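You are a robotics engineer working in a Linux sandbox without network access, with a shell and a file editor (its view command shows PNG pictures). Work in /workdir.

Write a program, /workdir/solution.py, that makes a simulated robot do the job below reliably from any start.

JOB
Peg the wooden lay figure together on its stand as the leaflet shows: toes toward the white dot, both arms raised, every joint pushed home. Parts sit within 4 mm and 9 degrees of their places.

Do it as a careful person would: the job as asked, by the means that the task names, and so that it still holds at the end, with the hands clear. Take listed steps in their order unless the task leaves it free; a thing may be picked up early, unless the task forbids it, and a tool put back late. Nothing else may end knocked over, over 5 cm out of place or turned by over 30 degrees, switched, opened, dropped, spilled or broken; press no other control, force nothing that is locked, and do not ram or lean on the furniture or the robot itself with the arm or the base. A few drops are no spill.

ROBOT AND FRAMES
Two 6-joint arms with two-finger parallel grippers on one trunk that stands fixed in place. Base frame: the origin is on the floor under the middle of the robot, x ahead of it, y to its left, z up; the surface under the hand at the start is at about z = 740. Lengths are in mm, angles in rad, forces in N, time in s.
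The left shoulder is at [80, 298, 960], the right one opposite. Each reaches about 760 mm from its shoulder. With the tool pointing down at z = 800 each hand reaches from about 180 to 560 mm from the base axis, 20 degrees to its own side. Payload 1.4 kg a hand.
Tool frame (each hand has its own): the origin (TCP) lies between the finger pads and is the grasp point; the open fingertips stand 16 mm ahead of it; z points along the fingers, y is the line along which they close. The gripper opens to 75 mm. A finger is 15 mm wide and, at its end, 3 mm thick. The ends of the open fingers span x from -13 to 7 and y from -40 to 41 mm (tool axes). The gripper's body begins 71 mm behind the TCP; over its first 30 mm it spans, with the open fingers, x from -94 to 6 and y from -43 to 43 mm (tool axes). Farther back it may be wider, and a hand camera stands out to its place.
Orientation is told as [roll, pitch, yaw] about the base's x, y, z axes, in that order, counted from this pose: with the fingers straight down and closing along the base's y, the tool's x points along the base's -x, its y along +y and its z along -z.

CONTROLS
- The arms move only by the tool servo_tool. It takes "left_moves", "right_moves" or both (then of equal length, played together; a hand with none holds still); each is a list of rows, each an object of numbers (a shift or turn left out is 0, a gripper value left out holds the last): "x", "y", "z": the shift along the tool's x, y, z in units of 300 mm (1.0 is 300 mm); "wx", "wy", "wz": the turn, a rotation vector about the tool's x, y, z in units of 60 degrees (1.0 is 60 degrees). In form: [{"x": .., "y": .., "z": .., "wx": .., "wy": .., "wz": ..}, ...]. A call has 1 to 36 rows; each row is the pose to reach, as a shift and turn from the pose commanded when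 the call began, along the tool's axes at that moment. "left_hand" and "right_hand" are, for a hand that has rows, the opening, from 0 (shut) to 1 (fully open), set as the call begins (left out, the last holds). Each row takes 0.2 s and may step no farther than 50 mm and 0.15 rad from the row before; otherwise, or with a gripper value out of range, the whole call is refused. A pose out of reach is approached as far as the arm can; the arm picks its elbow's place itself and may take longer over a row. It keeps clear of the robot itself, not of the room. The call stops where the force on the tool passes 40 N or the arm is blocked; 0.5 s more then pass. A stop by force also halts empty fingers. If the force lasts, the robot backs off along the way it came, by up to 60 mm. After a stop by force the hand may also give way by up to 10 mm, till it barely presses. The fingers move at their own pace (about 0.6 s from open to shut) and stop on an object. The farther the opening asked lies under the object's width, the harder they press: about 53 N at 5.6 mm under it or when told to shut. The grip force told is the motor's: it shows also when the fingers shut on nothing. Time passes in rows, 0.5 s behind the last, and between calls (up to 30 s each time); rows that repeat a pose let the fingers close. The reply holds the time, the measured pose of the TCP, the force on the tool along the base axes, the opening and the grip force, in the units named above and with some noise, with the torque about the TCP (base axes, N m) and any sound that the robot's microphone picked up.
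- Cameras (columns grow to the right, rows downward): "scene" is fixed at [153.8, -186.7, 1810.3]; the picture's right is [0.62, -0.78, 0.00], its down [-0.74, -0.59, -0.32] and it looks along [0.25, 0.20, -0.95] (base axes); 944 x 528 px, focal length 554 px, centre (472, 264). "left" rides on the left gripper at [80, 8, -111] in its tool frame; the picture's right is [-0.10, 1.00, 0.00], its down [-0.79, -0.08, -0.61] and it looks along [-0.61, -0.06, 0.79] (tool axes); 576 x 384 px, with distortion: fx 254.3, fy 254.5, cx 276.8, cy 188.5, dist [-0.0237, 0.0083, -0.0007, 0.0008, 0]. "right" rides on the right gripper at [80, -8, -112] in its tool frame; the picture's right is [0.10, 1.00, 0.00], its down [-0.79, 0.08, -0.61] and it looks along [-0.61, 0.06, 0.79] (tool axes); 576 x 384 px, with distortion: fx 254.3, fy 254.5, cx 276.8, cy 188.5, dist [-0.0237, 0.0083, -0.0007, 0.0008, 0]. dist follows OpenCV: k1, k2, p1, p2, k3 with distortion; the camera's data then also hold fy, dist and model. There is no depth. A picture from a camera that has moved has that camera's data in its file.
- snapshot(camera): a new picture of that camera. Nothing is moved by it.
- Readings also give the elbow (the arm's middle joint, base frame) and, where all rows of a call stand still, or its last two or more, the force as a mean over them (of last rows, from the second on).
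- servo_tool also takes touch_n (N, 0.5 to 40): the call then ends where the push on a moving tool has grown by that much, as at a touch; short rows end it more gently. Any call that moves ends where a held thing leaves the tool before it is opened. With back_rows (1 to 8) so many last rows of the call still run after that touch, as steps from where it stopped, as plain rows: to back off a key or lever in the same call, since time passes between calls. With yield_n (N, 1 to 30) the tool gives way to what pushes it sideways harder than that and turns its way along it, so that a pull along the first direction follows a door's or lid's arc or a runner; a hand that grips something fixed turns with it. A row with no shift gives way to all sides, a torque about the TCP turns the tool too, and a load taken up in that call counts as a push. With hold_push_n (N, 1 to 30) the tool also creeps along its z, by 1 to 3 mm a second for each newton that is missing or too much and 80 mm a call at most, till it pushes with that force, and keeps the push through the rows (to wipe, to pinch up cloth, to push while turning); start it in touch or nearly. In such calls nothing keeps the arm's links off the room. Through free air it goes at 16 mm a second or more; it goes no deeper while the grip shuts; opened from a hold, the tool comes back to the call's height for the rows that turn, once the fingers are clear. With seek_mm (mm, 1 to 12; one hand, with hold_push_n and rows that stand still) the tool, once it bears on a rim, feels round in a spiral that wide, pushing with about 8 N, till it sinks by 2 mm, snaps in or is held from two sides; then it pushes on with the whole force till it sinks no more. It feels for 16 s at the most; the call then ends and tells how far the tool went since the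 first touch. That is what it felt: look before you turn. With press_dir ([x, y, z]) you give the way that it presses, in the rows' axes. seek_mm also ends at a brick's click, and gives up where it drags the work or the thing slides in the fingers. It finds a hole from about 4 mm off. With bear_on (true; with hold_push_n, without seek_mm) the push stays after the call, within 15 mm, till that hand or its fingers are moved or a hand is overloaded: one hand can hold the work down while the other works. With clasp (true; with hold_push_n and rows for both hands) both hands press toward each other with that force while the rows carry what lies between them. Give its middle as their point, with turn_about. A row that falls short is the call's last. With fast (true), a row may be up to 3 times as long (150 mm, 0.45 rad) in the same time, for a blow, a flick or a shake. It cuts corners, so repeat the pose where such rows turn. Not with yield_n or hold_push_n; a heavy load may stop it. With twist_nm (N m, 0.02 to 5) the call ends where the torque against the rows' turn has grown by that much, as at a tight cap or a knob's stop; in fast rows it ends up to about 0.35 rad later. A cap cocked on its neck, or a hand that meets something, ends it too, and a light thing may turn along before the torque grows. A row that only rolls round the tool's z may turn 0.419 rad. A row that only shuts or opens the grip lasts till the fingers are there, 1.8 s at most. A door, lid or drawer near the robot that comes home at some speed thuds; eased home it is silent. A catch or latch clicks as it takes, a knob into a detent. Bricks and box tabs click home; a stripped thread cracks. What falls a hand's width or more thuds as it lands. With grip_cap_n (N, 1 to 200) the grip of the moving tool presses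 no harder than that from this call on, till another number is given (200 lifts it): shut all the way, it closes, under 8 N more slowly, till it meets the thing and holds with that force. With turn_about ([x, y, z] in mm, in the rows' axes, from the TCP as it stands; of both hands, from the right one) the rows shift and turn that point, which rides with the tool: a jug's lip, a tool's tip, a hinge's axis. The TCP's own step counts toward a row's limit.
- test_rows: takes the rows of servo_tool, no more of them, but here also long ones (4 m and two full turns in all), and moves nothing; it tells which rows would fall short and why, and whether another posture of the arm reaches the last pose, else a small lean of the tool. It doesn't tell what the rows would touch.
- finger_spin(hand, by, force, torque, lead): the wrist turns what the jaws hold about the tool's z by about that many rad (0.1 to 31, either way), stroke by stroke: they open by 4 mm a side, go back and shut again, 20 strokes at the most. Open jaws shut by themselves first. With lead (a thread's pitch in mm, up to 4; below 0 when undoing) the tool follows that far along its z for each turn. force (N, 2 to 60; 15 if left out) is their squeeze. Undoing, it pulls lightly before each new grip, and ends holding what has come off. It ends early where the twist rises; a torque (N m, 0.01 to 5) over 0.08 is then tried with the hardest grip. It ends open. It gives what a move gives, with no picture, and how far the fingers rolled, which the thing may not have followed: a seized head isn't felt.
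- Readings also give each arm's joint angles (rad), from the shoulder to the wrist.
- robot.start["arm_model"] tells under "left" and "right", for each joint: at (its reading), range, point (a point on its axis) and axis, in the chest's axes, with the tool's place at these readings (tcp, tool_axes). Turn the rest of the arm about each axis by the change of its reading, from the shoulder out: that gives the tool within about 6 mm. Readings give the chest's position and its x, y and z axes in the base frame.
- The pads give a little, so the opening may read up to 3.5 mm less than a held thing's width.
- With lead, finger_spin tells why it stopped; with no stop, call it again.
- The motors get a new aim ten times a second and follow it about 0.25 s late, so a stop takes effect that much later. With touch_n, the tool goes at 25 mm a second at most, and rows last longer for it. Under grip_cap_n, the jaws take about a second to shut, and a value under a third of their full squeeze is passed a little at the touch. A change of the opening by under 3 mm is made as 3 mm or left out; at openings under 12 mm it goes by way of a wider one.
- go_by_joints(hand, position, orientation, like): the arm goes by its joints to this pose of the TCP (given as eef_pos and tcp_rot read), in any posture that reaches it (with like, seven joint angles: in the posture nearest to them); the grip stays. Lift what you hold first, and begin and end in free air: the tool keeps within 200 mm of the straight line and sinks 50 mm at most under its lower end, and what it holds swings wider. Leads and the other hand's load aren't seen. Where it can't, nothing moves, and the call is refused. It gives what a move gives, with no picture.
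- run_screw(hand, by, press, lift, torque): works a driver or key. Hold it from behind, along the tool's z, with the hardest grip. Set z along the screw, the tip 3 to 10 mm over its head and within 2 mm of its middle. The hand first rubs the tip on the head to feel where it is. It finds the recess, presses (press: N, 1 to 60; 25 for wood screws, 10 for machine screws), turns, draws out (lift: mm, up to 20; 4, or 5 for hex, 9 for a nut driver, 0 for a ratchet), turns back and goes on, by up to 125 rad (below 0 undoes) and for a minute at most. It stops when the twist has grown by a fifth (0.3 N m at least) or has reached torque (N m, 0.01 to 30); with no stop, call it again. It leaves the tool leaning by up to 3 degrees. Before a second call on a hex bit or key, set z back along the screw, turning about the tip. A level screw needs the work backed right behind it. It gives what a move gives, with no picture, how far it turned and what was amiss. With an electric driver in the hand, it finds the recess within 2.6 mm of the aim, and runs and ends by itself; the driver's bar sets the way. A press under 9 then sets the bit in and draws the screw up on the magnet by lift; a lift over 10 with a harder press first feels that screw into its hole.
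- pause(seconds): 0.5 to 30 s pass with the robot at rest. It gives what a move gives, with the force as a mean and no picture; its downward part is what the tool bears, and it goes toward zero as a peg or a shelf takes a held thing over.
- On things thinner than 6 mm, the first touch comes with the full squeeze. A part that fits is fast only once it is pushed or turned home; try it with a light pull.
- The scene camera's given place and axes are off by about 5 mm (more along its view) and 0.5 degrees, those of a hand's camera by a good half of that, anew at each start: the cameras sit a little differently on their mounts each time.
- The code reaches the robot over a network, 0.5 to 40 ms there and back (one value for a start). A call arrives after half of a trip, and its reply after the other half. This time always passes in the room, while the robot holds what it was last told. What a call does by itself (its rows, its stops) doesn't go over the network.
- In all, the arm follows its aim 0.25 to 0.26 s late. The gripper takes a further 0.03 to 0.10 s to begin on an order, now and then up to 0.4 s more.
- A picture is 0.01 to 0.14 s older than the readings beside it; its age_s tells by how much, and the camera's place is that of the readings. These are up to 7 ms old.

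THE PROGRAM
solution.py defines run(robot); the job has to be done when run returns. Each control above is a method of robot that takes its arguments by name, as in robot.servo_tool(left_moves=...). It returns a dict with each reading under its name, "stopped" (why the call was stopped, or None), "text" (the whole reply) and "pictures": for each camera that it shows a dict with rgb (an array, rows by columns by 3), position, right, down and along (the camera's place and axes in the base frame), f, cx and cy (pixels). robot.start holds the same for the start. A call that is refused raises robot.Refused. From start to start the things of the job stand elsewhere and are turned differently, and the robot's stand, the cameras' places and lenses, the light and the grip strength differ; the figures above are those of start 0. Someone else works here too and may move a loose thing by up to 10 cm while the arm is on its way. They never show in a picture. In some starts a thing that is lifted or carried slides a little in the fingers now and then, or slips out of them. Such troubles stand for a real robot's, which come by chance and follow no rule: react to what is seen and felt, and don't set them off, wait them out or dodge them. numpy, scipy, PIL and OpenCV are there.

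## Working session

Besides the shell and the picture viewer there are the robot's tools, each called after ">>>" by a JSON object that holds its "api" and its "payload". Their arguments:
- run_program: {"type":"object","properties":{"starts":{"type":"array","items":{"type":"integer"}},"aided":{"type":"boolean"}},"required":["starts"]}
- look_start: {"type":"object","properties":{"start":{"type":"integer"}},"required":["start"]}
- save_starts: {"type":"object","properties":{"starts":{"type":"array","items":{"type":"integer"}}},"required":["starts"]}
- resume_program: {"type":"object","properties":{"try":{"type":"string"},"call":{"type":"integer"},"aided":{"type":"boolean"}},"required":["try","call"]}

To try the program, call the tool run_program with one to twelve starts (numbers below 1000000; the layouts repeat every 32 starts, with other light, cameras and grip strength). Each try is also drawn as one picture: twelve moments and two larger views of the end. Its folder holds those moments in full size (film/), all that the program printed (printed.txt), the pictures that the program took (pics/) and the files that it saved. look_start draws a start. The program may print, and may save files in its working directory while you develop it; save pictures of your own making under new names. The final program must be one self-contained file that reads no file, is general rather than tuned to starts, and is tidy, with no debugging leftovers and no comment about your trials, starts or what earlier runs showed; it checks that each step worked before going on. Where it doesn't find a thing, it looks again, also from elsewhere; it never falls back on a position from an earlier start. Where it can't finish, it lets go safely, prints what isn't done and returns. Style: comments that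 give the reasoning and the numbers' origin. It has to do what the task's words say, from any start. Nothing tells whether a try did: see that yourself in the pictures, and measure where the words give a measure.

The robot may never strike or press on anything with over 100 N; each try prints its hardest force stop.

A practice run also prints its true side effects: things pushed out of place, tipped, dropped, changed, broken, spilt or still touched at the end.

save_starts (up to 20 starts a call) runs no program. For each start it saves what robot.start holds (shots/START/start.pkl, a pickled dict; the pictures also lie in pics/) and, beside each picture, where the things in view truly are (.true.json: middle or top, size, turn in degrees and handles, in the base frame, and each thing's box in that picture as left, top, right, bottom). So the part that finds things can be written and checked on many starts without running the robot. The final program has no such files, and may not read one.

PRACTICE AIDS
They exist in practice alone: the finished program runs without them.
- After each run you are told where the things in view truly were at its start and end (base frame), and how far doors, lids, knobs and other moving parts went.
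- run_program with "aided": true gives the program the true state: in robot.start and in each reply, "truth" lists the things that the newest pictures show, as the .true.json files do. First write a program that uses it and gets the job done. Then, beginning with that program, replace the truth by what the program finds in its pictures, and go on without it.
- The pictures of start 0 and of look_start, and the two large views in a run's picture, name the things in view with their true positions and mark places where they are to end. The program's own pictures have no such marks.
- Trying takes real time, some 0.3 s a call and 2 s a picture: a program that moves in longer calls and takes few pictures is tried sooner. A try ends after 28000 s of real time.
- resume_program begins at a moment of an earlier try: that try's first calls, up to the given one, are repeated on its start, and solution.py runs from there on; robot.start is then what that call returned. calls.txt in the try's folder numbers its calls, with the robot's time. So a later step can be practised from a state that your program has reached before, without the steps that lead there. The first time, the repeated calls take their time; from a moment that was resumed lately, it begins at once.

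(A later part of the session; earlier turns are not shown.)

```bash
cd /workdir; : > dev/cfg.py; cat src/s6_hand.py
```

```text
# ---------------------------------------------------------------------------------------------
# The arms: their bulk, and moving them despite soft, sticky joints
# ---------------------------------------------------------------------------------------------

def ball_row(a, b, radius, count):
    return np.c_[np.linspace(a, b, count), np.full(count, radius)]


# A finger is a wedge. By its z in the tool frame: how far it reaches toward -x, and its thickness.
WEDGE_Z = (-50, -42, -31, -22, -11, 0, 10, 16)
WEDGE_X = (-94, -66, -52, -44, -34, -24, -15, -8)
WEDGE_THICK = (23.5, 21, 16, 12.5, 8.2, 5.7, 3.8, 3)
# Balls (x, y, z, radius) that cover the links, by joint frame, as seen with the other hand's camera.
LINK_BALLS = {1: ball_row((0, 0, 60), (0, 0, 264), 46, 5),
              2: ball_row((-50, 0, 40), (-60, 0, 245), 42, 6),
              3: np.array([(0, 0, 35, 42), (-48, 0, 68, 44), (-78, 0, 68, 44)]),
              6: np.r_[ball_row((-45, 0, -100), (-45, 0, -185), 32, 4), [(-85, 0, -93, 20)],
                       ball_row((-5, 0, -120), (65, 0, -120), 12, 5)]}
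CAMERA_BALL = np.array([84, 8, -119, 17])
# The plate that both arms stand on, in the base frame, with 10 mm to spare.
TRUNK_LOW, TRUNK_HIGH = np.array([-200, -445, 790]), np.array([178, 445, 880])

# The stand's disc and the ring of blocks that hold it: radius and height.
STAND_TIERS = ((65, 20), (84, 8))
# A run-up that takes each joint through its play and moves the tool by a few mm.
RUN_UP = np.array([.4, .25, .25, .5, .6, .8]) * DEG
SIDEWAYS = np.array([True, False, False, False, True, True])
# N m per rad, as measured by pressing on the mat. The wrist is by far the softest.
STIFFNESS = np.array([380., 400., 330., 12., 12., 12.])
# Roughly how much room each joint sweeps as it turns, and the range of postures that detours go through.
SWEEP = np.array([2, 2, 1.5, 1, 1, .7])
EASY_POSTURES = np.array([(-1.2, -.5, .7, -1., -1.3, -1.9), (1.2, 1.3, 2.3, 1.4, 1.3, 1.9)])


def jaw_distance(p, opening, solid=False):
    """The distance of points, in the tool frame, from the fingers and the gripper's front; with
    solid, the room between the fingers counts as theirs."""
    x, z, out = p[..., 0], p[..., 2], abs(p[..., 1]) - opening / 2
    beyond = np.stack([np.maximum(x - 6.5, 0.75 * (np.interp(z, WEDGE_Z, WEDGE_X) - x)),
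                       np.maximum(-out - 99 * solid, 0.94 * (out - np.interp(z, WEDGE_Z, WEDGE_THICK))),
                       np.maximum(z - 16.5, -60 - z)], -1)
    finger = norm(np.maximum(beyond, 0)) + np.minimum(beyond.max(-1), 0)
    wide = max(45, opening / 2 + 24)
    return np.minimum(finger, box_distance(p, np.array([-96, -wide, -86]), np.array([7, wide, -49])))


@functools.lru_cache(64)
def jaw_points(opening, across=2):
    """Points along the edges of the fingers and the gripper's front; with more across, on the faces too."""
    half, wide = opening / 2, max(45, opening / 2 + 24)
    points = [(x, s * (half + y), z) for z, back, thick in zip(WEDGE_Z, WEDGE_X, WEDGE_THICK)
              for x in np.linspace(6.5, back, across) for y in (0, thick) for s in (1, -1) if y or z > -20]
    return np.array(points + list(itertools.product((-96, -45, 7), (-wide, 0, wide), (-49, -86))), float)


@functools.cache
def jaw_shape(opening, whole):
    """The gripper as it hides things in pictures: its fingers and front, or the whole of it."""
    points = jaw_points(opening)
    pieces = [points[(points[:, 1] * s > 0) & (points[:, 2] > -45)] for s in (1, -1)]
    pieces.append(points[points[:, 2] < -45])
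    if whole:
        pieces += [block((-80, -34, -215), (-10, 34, -86)), block((-10, -25, -138), (102, 25, -100))]
    return Shape('gripper', 0, [], *[Piece(corners, OTHER) for corners in pieces])


def subdivide(path, step, swing):
    """The joint path with points between, at most step mm and swing rad apart at the tool."""
    path = np.asarray(path)
    out = [path[:1]]
    for a, b in zip(path[:-1], path[1:]):
        tools = forward(np.linspace(a, b, 9))
        moves = gap(tools[:-1], tools[1:])
        size = max(8 * norm(moves[:, :3]).max() / step, 8 * norm(moves[:, 3:]).max() * DEG / swing,
                   abs(b - a).max() / (1.3 * swing))
        out.append(np.linspace(a, b, int(np.ceil(max(size, 1))) + 1)[1:])
    return np.concatenate(out)


class Hand:
    """One arm. It is moved by true joint angles, which become rows for the robot's own kinematics."""

    def __init__(self, robot, name):
        self.robot, self.name, self.side = robot, name, SIDE[name]
        self.cal = Calibration(self.side)
        first_joint = robot.start['arm_model'][name]['point'][0]
        self.base = shift(*np.round(robot.start['chest position']) + [first_joint[0], first_joint[1], 0])
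        self.command = self.told_pose(robot.start)
        self.reading = np.r_[backward(inv(self.base) @ self.command), np.zeros(6)]
        # How far each joint stops short of its command, going down and going up; learnt while moving.
        self.friction = np.tile(np.array([.2, .25, .25, .6, .55, .6]) * DEG, (2, 1))
        self.astray, self.lens = False, View(robot.start['pictures'][name])
        # The part in the fingers, and its pose in the tool frame.
        self.held = self.hold = None
        # What pictures have shown the calibration to miss in this posture, in the tool frame.
        self.drift = np.eye(4)
        # The tool pose that the hand is making for, and those at which something has gone wrong.
        self.aim, self.failed = None, []
        self.note(robot.start)

    def told_pose(self, reply):
        M = shift(*reply[self.name + '_eef_pos'])
        M[:3, :3] = Rotation.from_euler('xyz', reply[self.name + '_tcp_rot']).as_matrix() @ np.diag([-1, 1, -1])
        return M

    def leaned(self, reading, q):
        """The reading after the motors have gone to q: they cross their play before the links follow."""
        return np.r_[q, np.clip(reading[6:] + (q - reading[:6]) / self.cal.play, -1, 1)]

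    def note(self, reply):
        a, s = reply[self.name + '_joint angles'], -self.side
        q = np.array([s * a[0], a[1], a[3], a[4], s * (a[5] - np.pi / 2), s * a[6]])
        by_pose = backward(inv(self.base) @ self.told_pose(reply))
        self.reading = self.leaned(self.reading, (q + by_pose) / 2 if abs(q - by_pose).max() < 0.005 else q)
        self.angles = list(a)
        self.width = reply[self.name + '_grip_width']
        self.squeeze = reply[self.name + '_finger_force']
        self.force = np.array(reply[self.name + '_force'], float)

    @property
    def joints(self):
        return self.cal.joints(self.reading)

    @property
    def pose(self):
        return self.cal.tool(self.joints) @ self.drift

    @property
    def load(self):
        """The held part as balls in the tool frame."""
        return np.zeros((0, 4)) if self.held is None else moved_balls(self.hold, self.held.shape.balls)

    @property
    def from_base(self):
        return self.cal.root @ inv(self.base)

    def look(self, picture=None):
        """A new picture, placed by the calibration. Its camera data are the finest reading there is."""
        view = View(picture or self.robot.snapshot(camera=self.name)['pictures'][self.name])
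        self.reading = self.leaned(self.reading, backward(inv(self.base) @ view.told @ inv(nominal_mount(self.side))))
        view.hand, view.reading, view.opening = self, self.reading, self.width
        self.cal.place(view)
        return view

    def adopt(self, view):
        """Takes the pose of the newest picture for the true one."""
        self.drift = inv(self.cal.tool(self.joints)) @ view.pose @ inv(self.cal.mount)

    def balls(self, joints):
        frames = link_frames(joints)
        balls = [(frames[k], b) for k, b in LINK_BALLS.items()] + [(frames[6], CAMERA_BALL[None] * [1, self.side, 1, 1])]
        return (np.concatenate([carry(self.cal.root @ F, b[:, :3]) for F, b in balls], -2),
                np.concatenate([b[:, 3] for _, b in balls]))

    def bulk(self, joints=None):
        """The whole arm and its load as balls, for the other arm to keep away from."""
        joints = self.joints if joints is None else joints
        centres, radii = self.balls(joints)
        jaws = jaw_points(self.width)
        at_tool = np.r_[np.c_[jaws, np.full(len(jaws), 8.)], self.load]
        return np.r_[np.c_[centres, radii], moved_balls(self.cal.tool(joints), at_tool)]

    def skid(self, point):
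        """How far (mm) a point of the tool slips sideways for each mm that an obstacle holds it up."""
        J = self.cal.root[:3, :3] @ jacobian(self.joints, carry(inv(self.cal.root), point))[:3]
        give = J / STIFFNESS @ J[2]
        return give[:2] / give[2]

    def send(self, commands, opening=None):
        """Plays motor angles, one set to a row; returns the last reply."""
        options = {} if opening is None else {self.name + '_hand': float(np.clip(opening / 75, 0, 1))}
        commands = subdivide(np.r_[backward(inv(self.base) @ self.command)[None], commands], 48, 0.145)[1:]
        poses = self.base @ forward(commands)
        for first in range(0, len(poses), 36):
            batch = poses[first:first + 36]
            rows = [dict(zip(('x', 'y', 'z', 'wx', 'wy', 'wz'), map(float, v)))
                    for v in gap(self.command, batch) / [300, 300, 300, 60, 60, 60]]
            reply = self.robot.servo_tool(**{self.name + '_moves': rows}, **options)
            self.command = self.told_pose(reply) if 'pose is now the measured' in reply['text'] else batch[-1]
            if 'out of reach' in reply['text'] and not reply['stopped']:
                self.command, self.astray = self.told_pose(reply), True
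                reply['stopped'] = 'out of reach'
            if reply['stopped']:
                break
        return reply

    def anchor(self):
        """Rows count from the commanded pose, which is not told after a row fell short. This sets it."""
        self.astray = False
        angles = Rotation.from_matrix(self.command[:3, :3] @ np.diag([-1, 1, -1])).as_euler('xyz')
        try:
            self.note(self.robot.go_by_joints(hand=self.name, position=self.command[:3, 3].tolist(),
                                              orientation=angles.tolist(), like=self.angles))
        except self.robot.Refused:
            self.astray = True

    def plan_motors(self, path):
        """For each step of a path: the command that overcomes friction and play, and the reading to come."""
        reading, joints, commands = self.reading, self.joints, []
        for goal, bend in zip(path, self.cal.bend(path)):
            way = np.clip((goal - joints) / (0.04 * DEG), -1, 1)
            lean = reading[6:] + abs(way) * (np.sign(way) - reading[6:])
            reading, joints = np.r_[goal - bend + self.cal.play * lean, lean], goal
            commands.append(reading[:6] + way * np.where(way > 0, self.friction[1], self.friction[0]))
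        return np.array(commands), reading, way

    def follow(self, rows, opening=None, learn=0.2):
        """Goes through true joint angles, one set to a row, and comes to rest at the last."""
        commands, expected, way = self.plan_motors(rows)
        reply = self.send(np.r_[commands, commands[-1:]], opening)
        if not reply['stopped']:
            self.reading = expected
        self.note(reply)
        if self.held is not None and self.width < 2:
            raise Slipped(f'the {self.held.shape.name} has left the {self.name} hand')
        if reply['stopped']:
            raise Trouble(f'the {self.name} arm {reply["stopped"]}')
        short = (expected[:6] - self.reading[:6]) * way
        if abs(short).max() < DEG:
            self.friction += learn * short * np.array([way < -0.9, way > 0.9])

    def line(self, goal, spacing):
        """The joint path along the straight line to a tool pose."""
        start = self.pose
        way = gap(start, goal)
        count = int(np.ceil(max(norm(way[:3]) / spacing, norm(way[3:]) / 4, 1)))
        path = self.cal.solve(start @ motion(way * np.linspace(0, 1, count + 1)[1:, None]) @ inv(self.drift))
        if slack(path).min() < -0.05:
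            raise NoWay(f'the {self.name} arm does not reach')
        return path

    def move(self, goal, spacing=12.):
        self.follow(self.line(goal, spacing))

    def creep(self, goal, way):
        """A short move in free air that ends with each joint going the given way. Play and friction
        then act alike each time, so what a picture has told of the arm's error goes on holding."""
        joints = self.line(goal, np.inf)[-1]
        self.follow(joints - np.outer([1, 1, 0.4, 0], way * RUN_UP), learn=0.4)

    def slide(self, goal, spacing=2.5):
        """A slow move along a peg. The joints that set the tool sideways don't turn back across
        their play for the sake of a fraction of a millimetre."""
        path, joints = self.line(goal, spacing), self.joints
        held_back = SIDEWAYS & ((path[-1] - joints) * self.reading[6:] < 0) & (abs(path[-1] - joints) < RUN_UP / 2)
        self.follow(np.where(held_back, joints, path), learn=0)

    def set_opening(self, opening):
        """Moves the fingers alone: a row that stands still lasts until they are there."""
        reply = self.send(backward(inv(self.base) @ self.command)[None], opening)
        self.note(reply)


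class Space:
    """What one arm has to keep clear of: balls, the table, the mat, the leaflet and the trunk."""

    def __init__(self, hand, balls, leaflet):
        self.hand, self.balls = hand, balls
        self.boxes = [(np.eye(4), np.array([-900, -900, -100]), np.array([900, 900, TABLE_Z])),
                      (np.eye(4), np.r_[MAT_LOW, -100], np.r_[MAT_HIGH, 0]),
                      (inv(hand.from_base), TRUNK_LOW, TRUNK_HIGH),
                      leaflet]

    def clearance(self, joints, opening, load=None, solid=True, walls=True):
        """The least distance (mm) for each posture. The load is balls in the tool frame.

        The calibration is poorer away from the fingers, so the links count as 4 mm nearer."""
        hand = self.hand
        least = np.empty(len(joints))
        for first in range(0, len(joints), 400):
            some = joints[first:first + 400]
            tools = hand.cal.tool(some)
            centres, radii = hand.balls(some)
            radii = radii + 4
            # The upper arm's five balls stand on the trunk.
            points, sizes = np.concatenate([centres[:, 5:], carry(tools, jaw_points(opening))], 1), radii[5:]
            sizes = np.r_[sizes, np.zeros(points.shape[1] - len(sizes))]
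            if load is not None:
                held = carry(tools, load[:, :3])
                centres, radii = np.concatenate([centres, held], 1), np.r_[radii, load[:, 3]]
                points, sizes = np.concatenate([points, held], 1), np.r_[sizes, load[:, 3]]
            found = [np.full(len(some), 100.)]
            if walls:
                found += [(box_distance(carry(M, points), low, high) - sizes).min(1) for M, low, high in self.boxes]
                found += [(np.maximum(norm(points[..., :2]) - radius, points[..., 2] - top) - sizes).min(1)
                          for radius, top in STAND_TIERS]
            near = cKDTree(points.reshape(-1, 3)[::2]).query(self.balls[:, :3])[0] - self.balls[:, 3]
            balls = self.balls[(near < 110) | (self.balls[:, 2] > 150)]
            if len(balls):
                found.append((jaw_distance(carry(inv(tools), balls[:, :3]), opening, solid) - balls[:, 3]).min(1))
                square = (centres ** 2).sum(-1)[..., None] + (balls[:, :3] ** 2).sum(-1) - 2 * centres @ balls[:, :3].T
                found.append((np.sqrt(np.maximum(square, 0)) - radii[:, None] - balls[:, 3]).min((1, 2)))
            least[first:first + 400] = np.min(found, 0)
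        return least

    def free(self, path, opening, load, margin):
        """Whether a joint path keeps the margin; near its ends it may be as tight as they are."""
        path = subdivide(path, 7, 0.04)
        if self.clearance(path[3::6], opening, load).min(initial=0) < -15:
            return False
        room = self.clearance(path, opening, load)
        steps = np.arange(len(path))
        allowed = np.minimum(margin, np.minimum(room[0] - 0.7 + 0.8 * steps, room[-1] - 0.7 + 0.8 * steps[::-1]))
        return (room >= allowed).all()

    def route(self, start, goal, opening, load, margin):
        """A joint path between two postures: straight if that is free, else the shortest detour found."""
        if self.free([start, goal], opening, load, margin):
            return np.array([start, goal])
        cal, random = self.hand.cal, np.random.default_rng(0)

        def retreats(joints):
            """Postures near an end: higher up, drawn back along the fingers, and so on."""
            tool = cal.tool(joints)
            moves = np.r_[[UP * d for d in (40, 90, 150)], [-tool[:3, 2] * d for d in (50, 110)],
                          random.normal(0, 50, (30, 3)) + 30 * UP - 40 * tool[:3, 2]]
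            options = cal.solve(placed(np.tile(tool, (len(moves), 1, 1)), tool[:3, 3] + moves))
            options = options[slack(options) > 0.03]
            options = (q for q in options[self.clearance(options, opening, load) > margin + 4]
                       if self.free([joints, q], opening, load, margin))
            return [joints] + list(itertools.islice(options, 7))

        folded = [None] + [np.array([q1, -0.2, 1.9, 0.9, 0, (start[5] + goal[5]) / 2])
                           for q1 in ((start[0] + goal[0]) / 2, start[0], goal[0], 0.3 * self.hand.side)]
        paths = [np.array([q for q in (start, a, via, b, goal) if q is not None])
                 for a, via, b in itertools.product(retreats(start), folded, retreats(goal))]
        paths.sort(key=lambda path: norm(np.diff(path, axis=0) * SWEEP).sum())
        for path in paths[1:]:
            path = path[np.r_[True, abs(np.diff(path, axis=0)).max(1) > 0]]
            if self.clearance((path[1:] + path[:-1]) / 2, opening, load).min() > 0 and \
                    self.free(path, opening, load, margin):
                return path
        return None

    def wander(self, start, goal, opening, load, margin):
        """For a way out of a pocket: grows a tree of free postures from each end until the two meet."""
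        random = np.random.default_rng(0)
        trees = [[(self.clearance(q[None], opening, load)[0], [q])] for q in (start, goal)]
        for k in range(160):
            ends = [np.array([path[-1] for _, path in tree]) for tree in trees]
            tree, nodes = trees[k % 2], ends[k % 2]
            aims = np.r_[random.uniform(*EASY_POSTURES, (10, 6)), random.choice(ends[1 - k % 2], 5),
                         random.choice(nodes, 15) + random.normal(0, .3, (15, 6))]
            near = cdist(aims * SWEEP, nodes * SWEEP).argmin(1)
            steps = 0.3 * unit((aims - nodes[near]) * SWEEP) / SWEEP
            ways = nodes[near, None] + steps[:, None] * np.linspace(0, 1, 9)[1:, None]
            rooms = self.clearance(ways.reshape(-1, 6), opening, load).reshape(len(ways), -1)
            for (room, path), q, along in zip([tree[i] for i in near], ways[:, -1], rooms):
                if along.min() > min(margin, room - 0.5) and slack(q) > 0.03 and norm(link_frames(q)[5][:2, 3]) > 130:
                    tree.append((along[-1], path + [q]))
            i, j = np.unravel_index(cdist(*[q * SWEEP for q in ends]).argmin(), [len(q) for q in ends])
            if self.free([ends[0][i], ends[1][j]], opening, load, margin):
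                rest, path = trees[0][i][1][1:] + trees[1][j][1][::-1], [start]
                while rest:
                    n = next((n for n in range(len(rest))[:0:-1] if self.free([path[-1], rest[n]], opening, load, margin)), 0)
                    path, rest = path + [rest[n]], rest[n + 1:]
        return None

    def paced(self, path, opening, load):
        """Rows along a route. The arm trails its rows and so cuts corners: it goes slowly where there
        is little room, and each corner gets a row of its own."""
        rows = []
        for leg in zip(path[:-1], path[1:]):
            fine = subdivide(leg, 4, 0.0125)
            pace = np.clip(self.clearance(fine, opening, load) / 4.5, 3, 10)
            times = np.r_[0, np.cumsum(1 / pace[1:])]
            shares = np.interp(np.linspace(0, times[-1], int(times[-1]) + 2)[1:], times, np.linspace(0, 1, len(fine)))
            rows += list(leg[0] + np.outer(np.r_[shares, 1], leg[1] - leg[0]))
        return np.array(rows[:-1])
```

```bash
cd /workdir; cat src/s7_plan.py
```

```text
# ---------------------------------------------------------------------------------------------
# Choosing a grasp that serves where a part is and where it has to go
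# ---------------------------------------------------------------------------------------------

HEADINGS = np.arange(24) * 15 * DEG
PITCHES = np.arange(-60, 151, 7.5) * DEG
# Where a part's grip lies on the pads (x and z in the tool frame), and what that costs: low parts
# need the very tip, which holds less well.
PADS = ((-4, 4, 0.), (0, 9, 0.8), (2, 12, 2.5))
# The open fingers are this much wider than the part; the narrow one is for the figure and tight places.
WIDE, NARROW = 20., 11.
# How far the tool stands back before and after a grasp, and how far a part is first lifted.
BACK, LIFT = 55., 34.
# What it costs to put a part down and take it again, and to pass it to the other hand.
STOPOVER, HANDOVER = 4., 7.

# Grasps by variant and heading: tool poses in the part's frame, each variant's width, and costs.
Grasps = collections.namedtuple('Grasps', 'tools widths costs')
# One stretch of a part's way: the hand takes it by the grasp and brings it to the pose. In a handover
# that pose is in the air, and the relay is the other hand's stretch from there.
Leg = collections.namedtuple('Leg', 'cost hand grasp width opening pose relay', defaults=[None] * 6)
NO_WAY = Leg(np.inf)


@functools.cache
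def grasps(shape):
    """The fingers have to close on the grip alone: what stands out farther should be 3 mm from them."""
    found, skin = [], np.concatenate([piece.skin() for piece in shape.pieces])
    for (point, closing, width, rank), (x, z, cost), pitch in itertools.product(shape.grips, PADS, PITCHES):
        G = shift(*point if np.ndim(point) else point * UP) @ tool_axes(HEADINGS, pitch) @ shift(-x, 0, -z)
        some = np.ones(len(G), bool) if closing is None else abs(G[:, :3, 1] @ closing) > 0.99
        local, room = carry(inv(G[some]), skin), np.full(len(G), -1.)
        out = (abs(local[..., 1]) > width / 2 + 1.2) | (local[..., 2] < -35)
        distance = np.full(out.shape, 3.)
        distance[out] = jaw_distance(local[out], width, True)
        room[some] = distance.min(1, initial=3)
        if room.max() > 1:
            found.append((G, width, np.where(room > 1, cost + rank + 3 - room, np.inf)))
    return Grasps(*map(np.array, zip(*found)))


def with_extra(shape, tools, widths, costs):
    """The shape's grasps and some more. The headings of these are the turns that leave the part alike."""
    alike = np.where(abs(wrap(HEADINGS, shape.period or HEADINGS[1])) < 1e-6, 0, np.inf)
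    extra = turn(2, HEADINGS) @ np.reshape(tools, (-1, 1, 4, 4)), widths, np.add.outer(costs, alike)
    return Grasps(*map(np.concatenate, zip(grasps(shape), extra)))


def backed(tools, distance):
    """The tool drawn back from a part, halfway between upward and along the fingers."""
    return placed(tools, tools[..., :3, 3] + distance * unit(UP - tools[..., :3, 2]))


class Station:
    """What each grasp of a part costs one hand at one pose. Reach is worked out for all of them at
    once, clearance only for those that come into question."""

    def __init__(self, space, body, choice, on_figure=False):
        self.space, self.hand, self.body, self.on_figure = space, space.hand, body, on_figure
        self.grasps, self.widths = choice.tools, choice.widths
        self.cost, self.checked = np.full(choice.costs.shape, np.inf), np.zeros(choice.costs.shape, bool)
        self.openings = np.zeros(choice.costs.shape)
        usable = np.isfinite(choice.costs) & (self.grasps[..., :3, 2] @ body.pose[2, :3] < 0.4)
        lowest = carry(body.pose @ self.grasps[usable], [CAMERA_BALL[:3], (6.5, 0, 16), (-8, 0, 16), (-96, 0, -49)])
        usable[usable] = (lowest[..., 2] - ground(lowest) > [CAMERA_BALL[3] + 4, 1.5, 1.5, 2]).all(-1)
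        tools, cost = body.pose @ self.grasps[usable], choice.costs[usable] / 2
        room = slack(self.hand.cal.solve(tools))
        # The fingers should close level, and on the figure the camera should look in under the part.
        cost = cost + 8 * np.maximum(abs(tools[:, 2, 1]) - 0.1, 0)
        if on_figure:
            cost = cost + 9 * np.maximum(-(tools[:, 2, :3] @ self.hand.cal.mount[:3, 2]) - 0.2, 0)
            # The wrist should keep to its own side of the way by which the other camera comes to watch.
            seat, side = body.pose[:3, 3], self.hand.side
            way = unit((carry(self.hand.from_base, (60, -300 * side, 0)) - seat)[:2])
            cost = cost + 0.1 * np.maximum(70 - side * (carry(tools, [(0, 0, -170)])[:, 0] - seat)[:, :2] @ [way[1], -way[0]], 0)
        # What has failed is tried again only if nothing much different serves, and three times at most.
        failures = sum(np.exp(-(norm(tools[:, :3, 3] - failed[:3, 3]) / 30) ** 2 -
                              ((tools[:, :3, :3] - failed[:3, :3]) ** 2).sum((1, 2)) / 0.3) for failed in self.hand.failed)
        self.cost[usable] = np.where((room > 0.04) & (failures < 2.5), cost + 6 * np.maximum(0.3 - room, 0) + 7 * failures, np.inf)

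    def tightness(self, tools, opening):
        """The cost of tight places on the way to these grasps and up from them."""
        way = np.stack([backed(tools, d) for d in (0, 12, 28, BACK)] +
                       [shift(z=z) @ tools for z in (14, 26 if self.on_figure else LIFT)], 1)
        joints, own = self.hand.cal.solve(way), self.body.balls
        room = self.space.clearance(joints.reshape(-1, 6), opening, solid=False).reshape(len(tools), -1).min(1)
        room = np.minimum(room, self.space.clearance(joints[:, 3], opening))
        local = carry(inv(way[:, :4]), own[:, :3])
        by_itself = np.minimum((jaw_distance(local, opening) - own[:, 3]).min((1, 2)),
                               (jaw_distance(local[:, 3], opening, True) - own[:, 3]).min(1) - 3)
        fine = (room > 1.5) & (by_itself > 1) & (slack(joints).min(1) > 0.01)
        return np.where(fine, 0.04 * np.maximum(10 - room, 0) ** 2, np.inf)

    def check(self, variants, headings):
        fresh = np.zeros_like(self.checked)
        fresh[variants, headings] = True
        fresh &= ~self.checked & np.isfinite(self.cost)
        self.checked |= fresh
        for width in np.unique(self.widths[fresh.any(1)]):
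            some = fresh & (self.widths == width)[:, None]
            openings = np.minimum(width + np.array([NARROW] if self.on_figure else [WIDE, NARROW]), 75)
            tools = self.body.pose @ self.grasps[some]
            costs = np.array([self.tightness(tools, opening) + 1.5 * k for k, opening in enumerate(openings)])
            self.cost[some] += costs.min(0)
            self.openings[some] = openings[costs.argmin(0)]

    def best(self, count, noise=0.):
        """The variants and headings of the cheapest grasps; with noise they are more varied."""
        noise = noise * np.random.default_rng(0).random(self.cost.shape)
        while True:
            order = np.argsort(self.cost + noise, axis=None)[:count + 50]
            variants, headings = np.unravel_index(order[np.isfinite(self.cost.flat[order])], self.cost.shape)
            if self.checked[variants[:count], headings[:count]].all():
                return variants[:count], headings[:count]
            self.check(variants, headings)


def match(source, goal, thorough):
    """The cheapest grasp for both stations: its cost, its variant and its heading at each. Unless it
    is thorough, the cost is a lower bound."""
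    alike = max(round(source.body.shape.period / HEADINGS[1]), 1)
    while True:
        at_goal = goal.cost.reshape(len(goal.cost), -1, alike)
        total = source.cost + np.tile(at_goal.min(1), 24 // alike)
        best = np.argsort(total, axis=None)[:50] if thorough else total.argmin()[None]
        k, a = np.unravel_index(best[np.isfinite(total.flat[best])], total.shape)
        if not len(k):
            return None
        b = at_goal[k, :, a % alike].argmin(1) * alike + a % alike
        if not thorough or source.checked[k[0], a[0]] and goal.checked[k[0], b[0]]:
            return total[k[0], a[0]], k[0], a[0], b[0]
        source.check(k, a)
        goal.check(k, b)


def meeting(spaces, tools, openings):
    """A pose in the air at which both arms reach their grasps of one part, or None."""
    places = carry(spaces[0].hand.from_base, grid((320, 400), (-110, 0, 110), (910, 1000)))
    poses = np.tile(np.eye(4), (len(places), 250, 1, 1))
    poses[..., :3, :3], poses[..., :3, 3] = Rotation.random(250, 0).as_matrix(), places[:, None]
    poses = poses.reshape(-1, 4, 4)
    joints = [space.hand.cal.solve(poses[:, None] @ tool @ np.array([shift(), shift(z=-BACK)]))
              for space, tool in zip(spaces, tools)]
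    room = np.minimum(*[slack(q).min(1) for q in joints])
    for k in np.argsort(-room)[:15]:
        if room[k] > 0.15 and all(space.clearance(q[k], opening).min() > 25
                                  for space, q, opening in zip(spaces, joints, openings)):
            (a, a_radii), (b, b_radii) = (space.hand.balls(q[k, 0]) for space, q in zip(spaces, joints))
            if (cdist(a, b) - a_radii[:, None] - b_radii).min() > 25:
                return poses[k]
    return None


def free_spots(balls, radius):
    """Up to seven places on the mat, well apart, with room for a part of that radius."""
    spots = grid(np.arange(-180, 61, 15.), np.arange(-300, 301, 15.))
    apart = cdist(spots, balls[:, :2]) - balls[:, 3]
    # The low pins only have to clear the part itself; the gripper passes over them.
    room = np.where(balls[:, 2] + balls[:, 3] < 9, np.where(apart > radius + 4, np.inf, 0), apart).min(1)
    room = np.minimum(room, norm(spots) - STAND_TIERS[1][0])
    worth = np.where(room > radius + 12, np.minimum(room, 90) - 0.06 * abs(spots[:, 1]), -np.inf)
    found = []
    while len(found) < 7 and worth.max() > -np.inf:
        found.append(spots[worth.argmax()])
        worth[norm(spots - found[-1]) < 75] = -np.inf
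    return found


class Planner:
    """Finds how one part gets to its seat: straight, from hand to hand, or by way of places where it
    is put down and gripped anew."""

    def __init__(self, spaces, part, seats):
        self.spaces, self.part, self.seats = spaces, part, seats
        self.holder = next((space.hand for space in spaces if space.hand.held is part), None)
        self.choice, self.stations, self.legs, self.falls = grasps(part.shape), {}, {}, {}
        if self.holder:
            self.choice = with_extra(part.shape, [inv(self.holder.hold)], [self.holder.width + 1.5], [0.])
        elif self.ease() > 3:
            self.choice, self.stations = self.slanted_grasps(), {}

    def station(self, space, body):
        if (space, body) not in self.stations:
            station = self.stations[space, body] = Station(space, body, self.choice, body in self.seats)
            if self.holder and body is self.part:
                station.cost[:], station.checked[:] = np.inf, True
                station.cost[-1, 0] = 0 if space.hand is self.holder else np.inf
            elif self.holder and body not in self.seats and space.hand is not self.holder:
                station.cost[-1] = np.inf
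        return self.stations[space, body]

    def ease(self):
        """What the cheapest way of taking the part costs."""
        stations = [self.station(space, self.part) for space in self.spaces]
        return min(station.cost[station.best(1)].min(initial=np.inf) for station in stations)

    def slanted_grasps(self):
        """In an awkward place a part may only be had with the pads a few degrees off its sides."""
        tools, widths, costs = self.choice
        there, random = self.part.pose @ tools, np.random.default_rng(0)
        variants, headings = np.nonzero(np.isfinite(costs) & (there[..., 2, 2] < -0.3) & (abs(there[..., 2, 1]) < 0.6))
        drawn = random.integers(len(variants), size=6000)
        variants, headings = variants[drawn], headings[drawn]
        slant, tip = random.uniform(-1, 1, (len(drawn), 6)) * [1.5, 0, 1.5, 10, 5, 10], shift(z=10)
        tools = tools[variants, headings] @ tip @ motion(slant) @ inv(tip)
        costs = costs[variants, headings] + 2 + norm(slant[:, [3, 5]]) / 3
        choice = Grasps(tools[:, None], widths[variants], costs[:, None])
        good = np.concatenate([Station(space, self.part, choice).best(8)[0] for space in self.spaces])
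        return with_extra(self.part.shape, tools[good], choice.widths[good], costs[good])

    def leg(self, source, goal, thorough):
        key = source, goal, thorough
        if key not in self.legs:
            self.legs[key] = Leg(0) if self.falls.get(source) is goal else self.best_leg(*key)
        return self.legs[key]

    def best_leg(self, source, goal, thorough):
        best = NO_WAY
        for space in self.spaces:
            here, there = self.station(space, source), self.station(space, goal)
            cost, variant, a, b = match(here, there, thorough) or (np.inf,) * 4
            if cost < best.cost:
                grasp = self.choice.tools[variant, a]
                best = Leg(cost, space.hand, grasp, self.choice.widths[variant], here.openings[variant, a],
                           goal.pose @ self.choice.tools[variant, b] @ inv(grasp))
        for spaces in (self.spaces, self.spaces[::-1]) if goal in self.seats else ():
            here, there = self.station(spaces[0], source), self.station(spaces[1], goal)
            bound = here.cost.min() + there.cost.min() + HANDOVER
            if bound < best.cost:
                best = min(best, self.handover(spaces, here, there) if thorough else Leg(bound), key=lambda leg: leg.cost)
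        return best

    def handover(self, spaces, here, there):
        """The cheapest pair of grasps that leave each other room, also while one hand draws back."""
        shape, (k, a), (m, b) = self.part.shape, here.best(50, 5), there.best(60, 4)
        if not len(k) or not len(m):
            return NO_WAY
        turns = [angle for angle in HEADINGS[::3] if abs(wrap(angle, shape.period or HEADINGS[1])) < 1e-6]
        m, b, turns = np.repeat(m, len(turns)), np.repeat(b, len(turns)), np.tile(turns, len(m))
        tools = self.choice.tools[k, a], turn(2, turns) @ self.choice.tools[m, b]
        widths = self.choice.widths[k], self.choice.widths[m]
        costs = here.cost[k, a][:, None] + there.cost[m, b] + HANDOVER
        tries = 0
        for i, j in zip(*np.unravel_index(np.argsort(costs, axis=None)[:4000], costs.shape)):
            pair, openings = (tools[0][i], tools[1][j]), np.minimum([widths[0][i], widths[1][j]], 75 - NARROW) + NARROW
            if all(jaw_distance(carry(inv(pair[s]) @ pair[1 - s] @ shift(z=-back), jaw_points(openings[1 - s], 4)),
                                openings[s], True).min() > 4 for back in (0, 20, BACK) for s in (0, 1)):
                pose, tries = meeting(spaces, pair, openings), tries + 1
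                if pose is not None:
                    return Leg(costs[i, j], here.hand, pair[0], widths[0][i], here.openings[k[i], a[i]], pose,
                               Leg(0, there.hand, pair[1], widths[1][j], openings[1], there.body.pose @ turn(2, -turns[j])))
                if tries > 30:
                    break
        return NO_WAY

    def cheapest(self, chains, best=(np.inf, None)):
        """The cost of the cheapest chain of poses, and that chain."""
        def cost(chain, thorough):
            total = STOPOVER * (len(chain) - 2)
            for source, goal in zip(chain[:-1], chain[1:]):
                total += self.leg(source, goal, thorough).cost if total < best[0] else np.inf
            return total

        for bound, chain in sorted(((cost(chain, False), chain) for chain in chains), key=lambda c: c[0])[:40]:
            if bound >= best[0] - 1:
                break
            best = min(best, (cost(chain, True), chain), key=lambda c: c[0])
        return best

    def stopovers(self):
        """For some free spots on the mat, the poses in which the part could be put down there."""
        shape = self.part.shape
        return [[Body(shape, shift(*spot) @ turn(2, yaw) @ rest)
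                 for rest in (shape.rests if self.part.tilt > 0.7 else shape.rests[:1])
                 for yaw in HEADINGS[::2] if yaw < max(shape.period, 0.2) - 0.1 or rest[2, 2] < 0.9]
                for spot in free_spots(self.spaces[0].balls, shape.radius)]

    def direct(self, seats=None):
        return self.cheapest([(self.part, seat) for seat in seats or self.seats])

    def indirect(self, best=(np.inf, None)):
        best = self.cheapest([(self.part, a, seat) for place in self.stopovers for a in place for seat in self.seats], best)
        if best[0] == np.inf:
            best = self.cheapest([(self.part, a, b, seat) for place in self.stopovers
                                  for a, b in itertools.permutations(place, 2) for seat in self.seats])
        if best[0] == np.inf:
            # A far seat takes level fingers, which the mat leaves no room for unless the part lies. So it
            # is let go 20 degrees short of that, and sinks onto its side.
            shape = self.part.shape
            for place, yaw, rest in itertools.product(self.stopovers, HEADINGS[::2], shape.rests[1:]):
                spot, short = shift(*place[0].centre[:2]) @ turn(2, yaw), turn(1, -20 * DEG) @ rest
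                self.falls[Body(shape, spot @ shift(z=-carry(short, shape.corners)[:, 2].min()) @ short)] = Body(shape, spot @ rest)
            best = self.cheapest([(self.part, a, b, seat) for a, b in self.falls.items() for seat in self.seats])
        return best

    def aside(self):
        """Any way of putting the part down on a free spot."""
        return self.cheapest([(self.part, a) for place in self.stopovers for a in place])
```

```bash
cd /workdir; cat src/s8_bench.py
```

```text
# ---------------------------------------------------------------------------------------------
# The bench: what stands where, and getting the arms and their cameras about among it
# ---------------------------------------------------------------------------------------------

# What the survey looks at with the left hand (the right one mirrors it): the place on the mat, the
# distance, and the turn from the arm's own direction and the dip of the line of sight in degrees.
SURVEY = (((-125, 300), 300, 0, 80), ((-125, 260), 300, 45, 58), ((35, 300), 310, 30, 60),
          ((135, 280), 310, -17, 55), ((105, 120), 310, 30, 50), ((-25, 100), 300, -30, 62),
          ((-135, 80), 300, -17, 82), ((-95, 170), 290, -45, 48), ((5, 220), 330, 0, 36))
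# The pegs sit loosely, so a part on the figure may be found this far (mm, degrees) from its last place.
WOBBLE = np.array([.8, .8, .4, 1, 1, 1.5])
# The same for a loose part that is seen again, and for a part as the fingers close on it.
AT_REST, IN_GRIP = np.array([2, 2, 1, 2, 2, 4.]), np.array([1.5, 1.5, 1.5, 4, 4, 5])
PIN_BALLS = np.c_[PINS, np.full(len(PINS), 4.)]
# While a part is not accounted for, anything up to a thigh's height may stand anywhere.
ANYWHERE = np.c_[grid(np.arange(-260, 260, 80), np.arange(-440, 441, 80), [0]), np.full(84, 90.)]


def sight(hand, target, distance, heading, dip, below=19 * DEG):
    """Tool poses whose camera sees the target below the fingers, where they hide nothing."""
    heading, dip, distance = np.broadcast_arrays(heading, dip, distance)
    tools = tool_axes(heading, 52.3 * DEG - dip + below)
    way = np.stack([np.cos(heading) * np.cos(dip), np.sin(heading) * np.cos(dip), -np.sin(dip)], -1)
    return placed(tools, target - distance[..., None] * way - tools[..., :3, :3] @ hand.cal.mount[:3, 3])


def heading_to(hand, point):
    out = point - hand.cal.root[:3, 3]
    return np.arctan2(out[1], out[0])


class Bench:
    def __init__(self, robot):
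        self.robot = robot
        self.hands = [Hand(robot, name) for name in SIDE]
        self.stand = Body(STAND, turn(2, -np.pi / 2), (2, 2, .2, .2, .2, 5))
        self.loose, self.seated, self.yielding = [], {}, False
        self.leaflet = leaflet_box(LEAFLET, 15, 110)
        # Where parts were last seen that have since been moved or dropped.
        self.last_seen = []
        # Once a part has fallen, it may lie on the stand or lean on something.
        self.spilt = False

    def other(self, hand):
        return self.hands[hand is self.hands[0]]

    @property
    def figure(self):
        return [self.stand] + list(self.seated.values())

    @property
    def missing(self):
        """The shapes of the parts that are neither loose in a known place, nor held, nor seated."""
        known = self.loose + list(self.seated.values()) + [hand.held for hand in self.hands if hand.held]
        return list((collections.Counter(step[0] for step in STEPS) -
                     collections.Counter(body.shape for body in known)).elements())

    def space(self, hand, without=(), alone=False):
        """The room for one arm; alone leaves out the other arm, which can be sent away."""
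        balls = [body.balls for body in self.figure + self.loose if body not in without] + [PIN_BALLS]
        if self.missing and hand.held is None:
            balls.append(ANYWHERE)
        if not alone:
            balls.append(self.other(hand).bulk() + [0, 0, 0, 12])
        return Space(hand, np.concatenate(balls), self.leaflet)

    def look(self, hand, picture=None, learn=True):
        """A picture, placed by the arm's calibration and the pins in it, from which the calibration
        learns. Without learn it is placed by how far the arm has moved since the last one."""
        view, cal, other = hand.look(picture), hand.cal, self.other(hand)
        if hand.width > 74 and len(cal.mount_fits) < 7:
            cal.learn_mount(view)
            cal.place(view)
        view.evidence = match_pins(view, 6 if len(cal.evidence) < 2 else 4) if learn else None
        if view.evidence:
            cal.learn(view.reading, view.evidence)
            cal.place(view)
            apply_evidence(view, view.evidence)
        if learn:
            hand.adopt(view)
        view.pose = hand.pose @ cal.mount
        view.own_jaws = [Body(jaw_shape(round(hand.width), False), inv(cal.mount))]
        view.other_jaws = [Body(jaw_shape(round(other.width), True), other.pose)]
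        cover(view, [])
        return view

    def make_room(self, hand, tools):
        """Sends the other arm away if it stands where this one is about to work."""
        other = self.other(hand)
        near = Space(hand, other.bulk(), self.leaflet)
        if other.held is None and near.clearance(hand.cal.solve(np.array(tools)), 75, walls=False).min() < 30:
            self.park(other)

    def travel(self, hand, joints, opening=None):
        """Takes the arm through free air to a posture. The other arm yields if it is in the way."""
        if hand.astray:
            hand.anchor()
        other, width = self.other(hand), max(hand.width, opening or 0)
        for method, margin in ((Space.route, 16), (Space.route, 16), (Space.route, 10), (Space.wander, 9), (Space.route, 5)):
            space = self.space(hand)
            path = method(space, hand.joints, joints, width, hand.load, margin)
            if path is not None:
                hand.drift = np.eye(4)
                return hand.follow(space.paced(path, width, hand.load), opening)
            if other.held is None and not self.yielding:
                self.yielding = True
                with contextlib.suppress(NoWay):
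                    self.park(other)
                self.yielding = False
        raise NoWay(f'the {hand.name} arm finds no free way')

    def parking(self, hand):
        return hand.cal.solve(hand.from_base @ placed(tool_axes(0.35 * hand.side, 0.2), (255, 390 * hand.side, 1000)))

    def park(self, hand):
        if abs(hand.joints - self.parking(hand)).max() > 0.1:
            self.travel(hand, self.parking(hand))

    def find_board(self, hand):
        """Looks from high up, going by the robot's own frame, until two pictures have shown the pins."""
        views = [self.look(hand, self.robot.start['pictures'][hand.name])]
        for place, heading, pitch in (((330, 230, 1010), -.1, .2), ((380, 150, 1020), -.3, .3),
                                      ((300, 330, 1000), .1, .2), ((270, 130, 1000), -.4, 0),
                                      ((400, 260, 1010), 0, .1), ((260, 240, 990), -.2, 0)):
            if len(hand.cal.evidence) >= 2:
                break
            tool = placed(tool_axes(heading * hand.side, pitch), np.array(place) * [1, hand.side, 1])
            hand.follow(subdivide([hand.joints, backward(inv(hand.base) @ tool)], 38, 0.11)[1:])
            views.append(self.look(hand))
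        if len(hand.cal.evidence) < 2:
            raise Trouble(f'the {hand.name} camera does not find the board')
        hand.follow(subdivide([hand.joints, self.parking(hand)], 38, 0.11)[1:])
        return views

    def survey(self, hand, sense=1):
        """Pictures of one half of the table from many sides; with sense -1, from other sides."""
        views = []
        self.park(self.other(hand))
        for place, distance, swing, dip in SURVEY:
            target = np.array([place[0], place[1] * hand.side, 0.])
            share, change = grid([1, .7, .4, 0], [0, 8, -8, 16, -16]).T
            heading = heading_to(hand, target) + share * swing * sense * hand.side * DEG
            joints = hand.cal.solve(sight(hand, target, distance, heading, (dip + change) * DEG))
            fine = (slack(joints) > 0.06) & (self.space(hand).clearance(joints, 75) > 15)
            if fine.any():
                with contextlib.suppress(NoWay):
                    self.travel(hand, joints[fine.argmax()], 75)
                    views.append(self.look(hand))
        return views

    def inspect(self, point, count, distances=(220, 260, 300), dips=(30, 42, 55, 68, 80)):
        """Pictures of one place, each from as near as may be and from a new side."""
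        options, views = [], []
        for hand in self.hands:
            swing, dip, distance = grid(np.arange(-75, 76, 15), dips, distances).T
            tools = sight(hand, point, distance, heading_to(hand, point) + swing * DEG, dip * DEG)
            joints, space = hand.cal.solve(tools), self.space(hand, alone=True)
            fine = slack(joints) > 0.08
            fine[fine] = space.clearance(joints[fine], 75) > 16
            things = np.concatenate([body.balls for body in self.figure + self.loose])
            things = things[norm(things[:, :3] - point) > 60]
            for q, tool in zip(joints[fine], tools[fine]):
                eye = (tool @ hand.cal.mount)[:3, 3]
                if (cdist(np.linspace(point, eye, 25), things[:, :3]) > things[:, 3] + 6).all():
                    options.append((hand, q, tool, unit(eye - point), norm(eye - point)))

        def worth(option):
            hand, joints, _, side, distance = option
            novelty = min([norm(side - unit(view.pose[:3, 3] - point)) for view in views] + [0.9])
            return novelty / distance / (1 + 0.1 * norm(joints - hand.joints))

        for _ in range(count + 3):
            if options and len(views) < count:
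                hand, joints, tool, *_ = options.pop(np.argmax([worth(option) for option in options]))
                with contextlib.suppress(NoWay):
                    self.make_room(hand, [tool])
                    self.travel(hand, joints, 75)
                    views.append(self.look(hand))
        return views

    def open_spots(self, views):
        """The likely spots, without those on the leaflet and on the stand's blocks, which look like parts."""
        spots, (frame, low, high) = likely_spots(views), self.leaflet
        out = norm(spots[:, :2])
        free = (out > STAND_TIERS[1][0] + 2) | (out < 56) & self.spilt
        return spots[free & (box_distance(carry(frame, spots + 15 * UP), low, high) > 4)]

    def recount(self, views):
        """Strikes off the loose parts that the pictures no longer show where they were."""
        for part in list(self.loose):
            seen = Body(part.shape, part.pose, AT_REST)
            near = nearest_views(views, part.centre, 4)
            if len(near) > 1:
                refit(seen, near, [body for body in self.figure + self.loose if body is not part])
                if seen.points > 50 and seen.support < 0.4:
                    self.loose.remove(part)
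                    self.last_seen.append(part.centre)

    def take_stock(self, views):
        """Finds missing parts in the pictures. Most stand upright and are plain to see; what may be
        one of the others is looked at again from new sides before it counts."""
        self.recount(views)
        spots = self.open_spots(views)
        self.loose += find_parts(self.missing, views, self.figure + self.loose, spots, False, 0.72)[0]
        if not self.missing:
            return
        looked = []
        for guess in find_parts(self.missing, views, self.figure + self.loose, spots, True, 1)[1]:
            if guess.shape in self.missing and guess.support > 0.42 and len(looked) < 8 and \
                    all(norm(guess.centre - place) > 25 for place in looked):
                looked.append(guess.centre)
                close = self.inspect(guess.centre, 3)
                around = guess.centre + grid(*[np.arange(-15, 16, 3)] * 2, [0])
                around[:, 2] = ground(around)
                close += nearest_views(views, guess.centre, 2)
                best = find_parts(self.missing, close, self.figure + self.loose, around, True, 1)[1][:1]
                self.loose += [body for body in best if body.support > 0.58]

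    def search(self):
        """Looks for missing parts: first around where they were last seen, then over the whole table."""
        while self.missing and self.last_seen:
            place = self.last_seen.pop()
            self.take_stock(self.inspect(np.r_[place[:2], 10], 4, (300, 340), (45, 60, 75)))
        for sense in (1, -1):
            if self.missing:
                self.take_stock([view for hand in self.hands for view in self.survey(hand, sense)])
        self.last_seen = []
        if self.missing:
            raise Trouble('not to be found: ' + ', '.join(shape.name for shape in self.missing))

    def get_bearings(self):
        """Calibrates both arms on the board and finds the leaflet, the stand and the parts."""
        views = [view for hand in self.hands for view in self.find_board(hand)]
        views += [view for hand in self.hands for view in self.survey(hand)]
        for view in views:
            view.hand.cal.place(view)
            if view.evidence:
                apply_evidence(view, view.evidence)
        self.leaflet = leaflet_box(find_leaflet(views))
        fit([self.stand], views)
        self.stand.spread = np.array([.5, .5, .2, .2, .2, 1])
        self.take_stock(views)
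```

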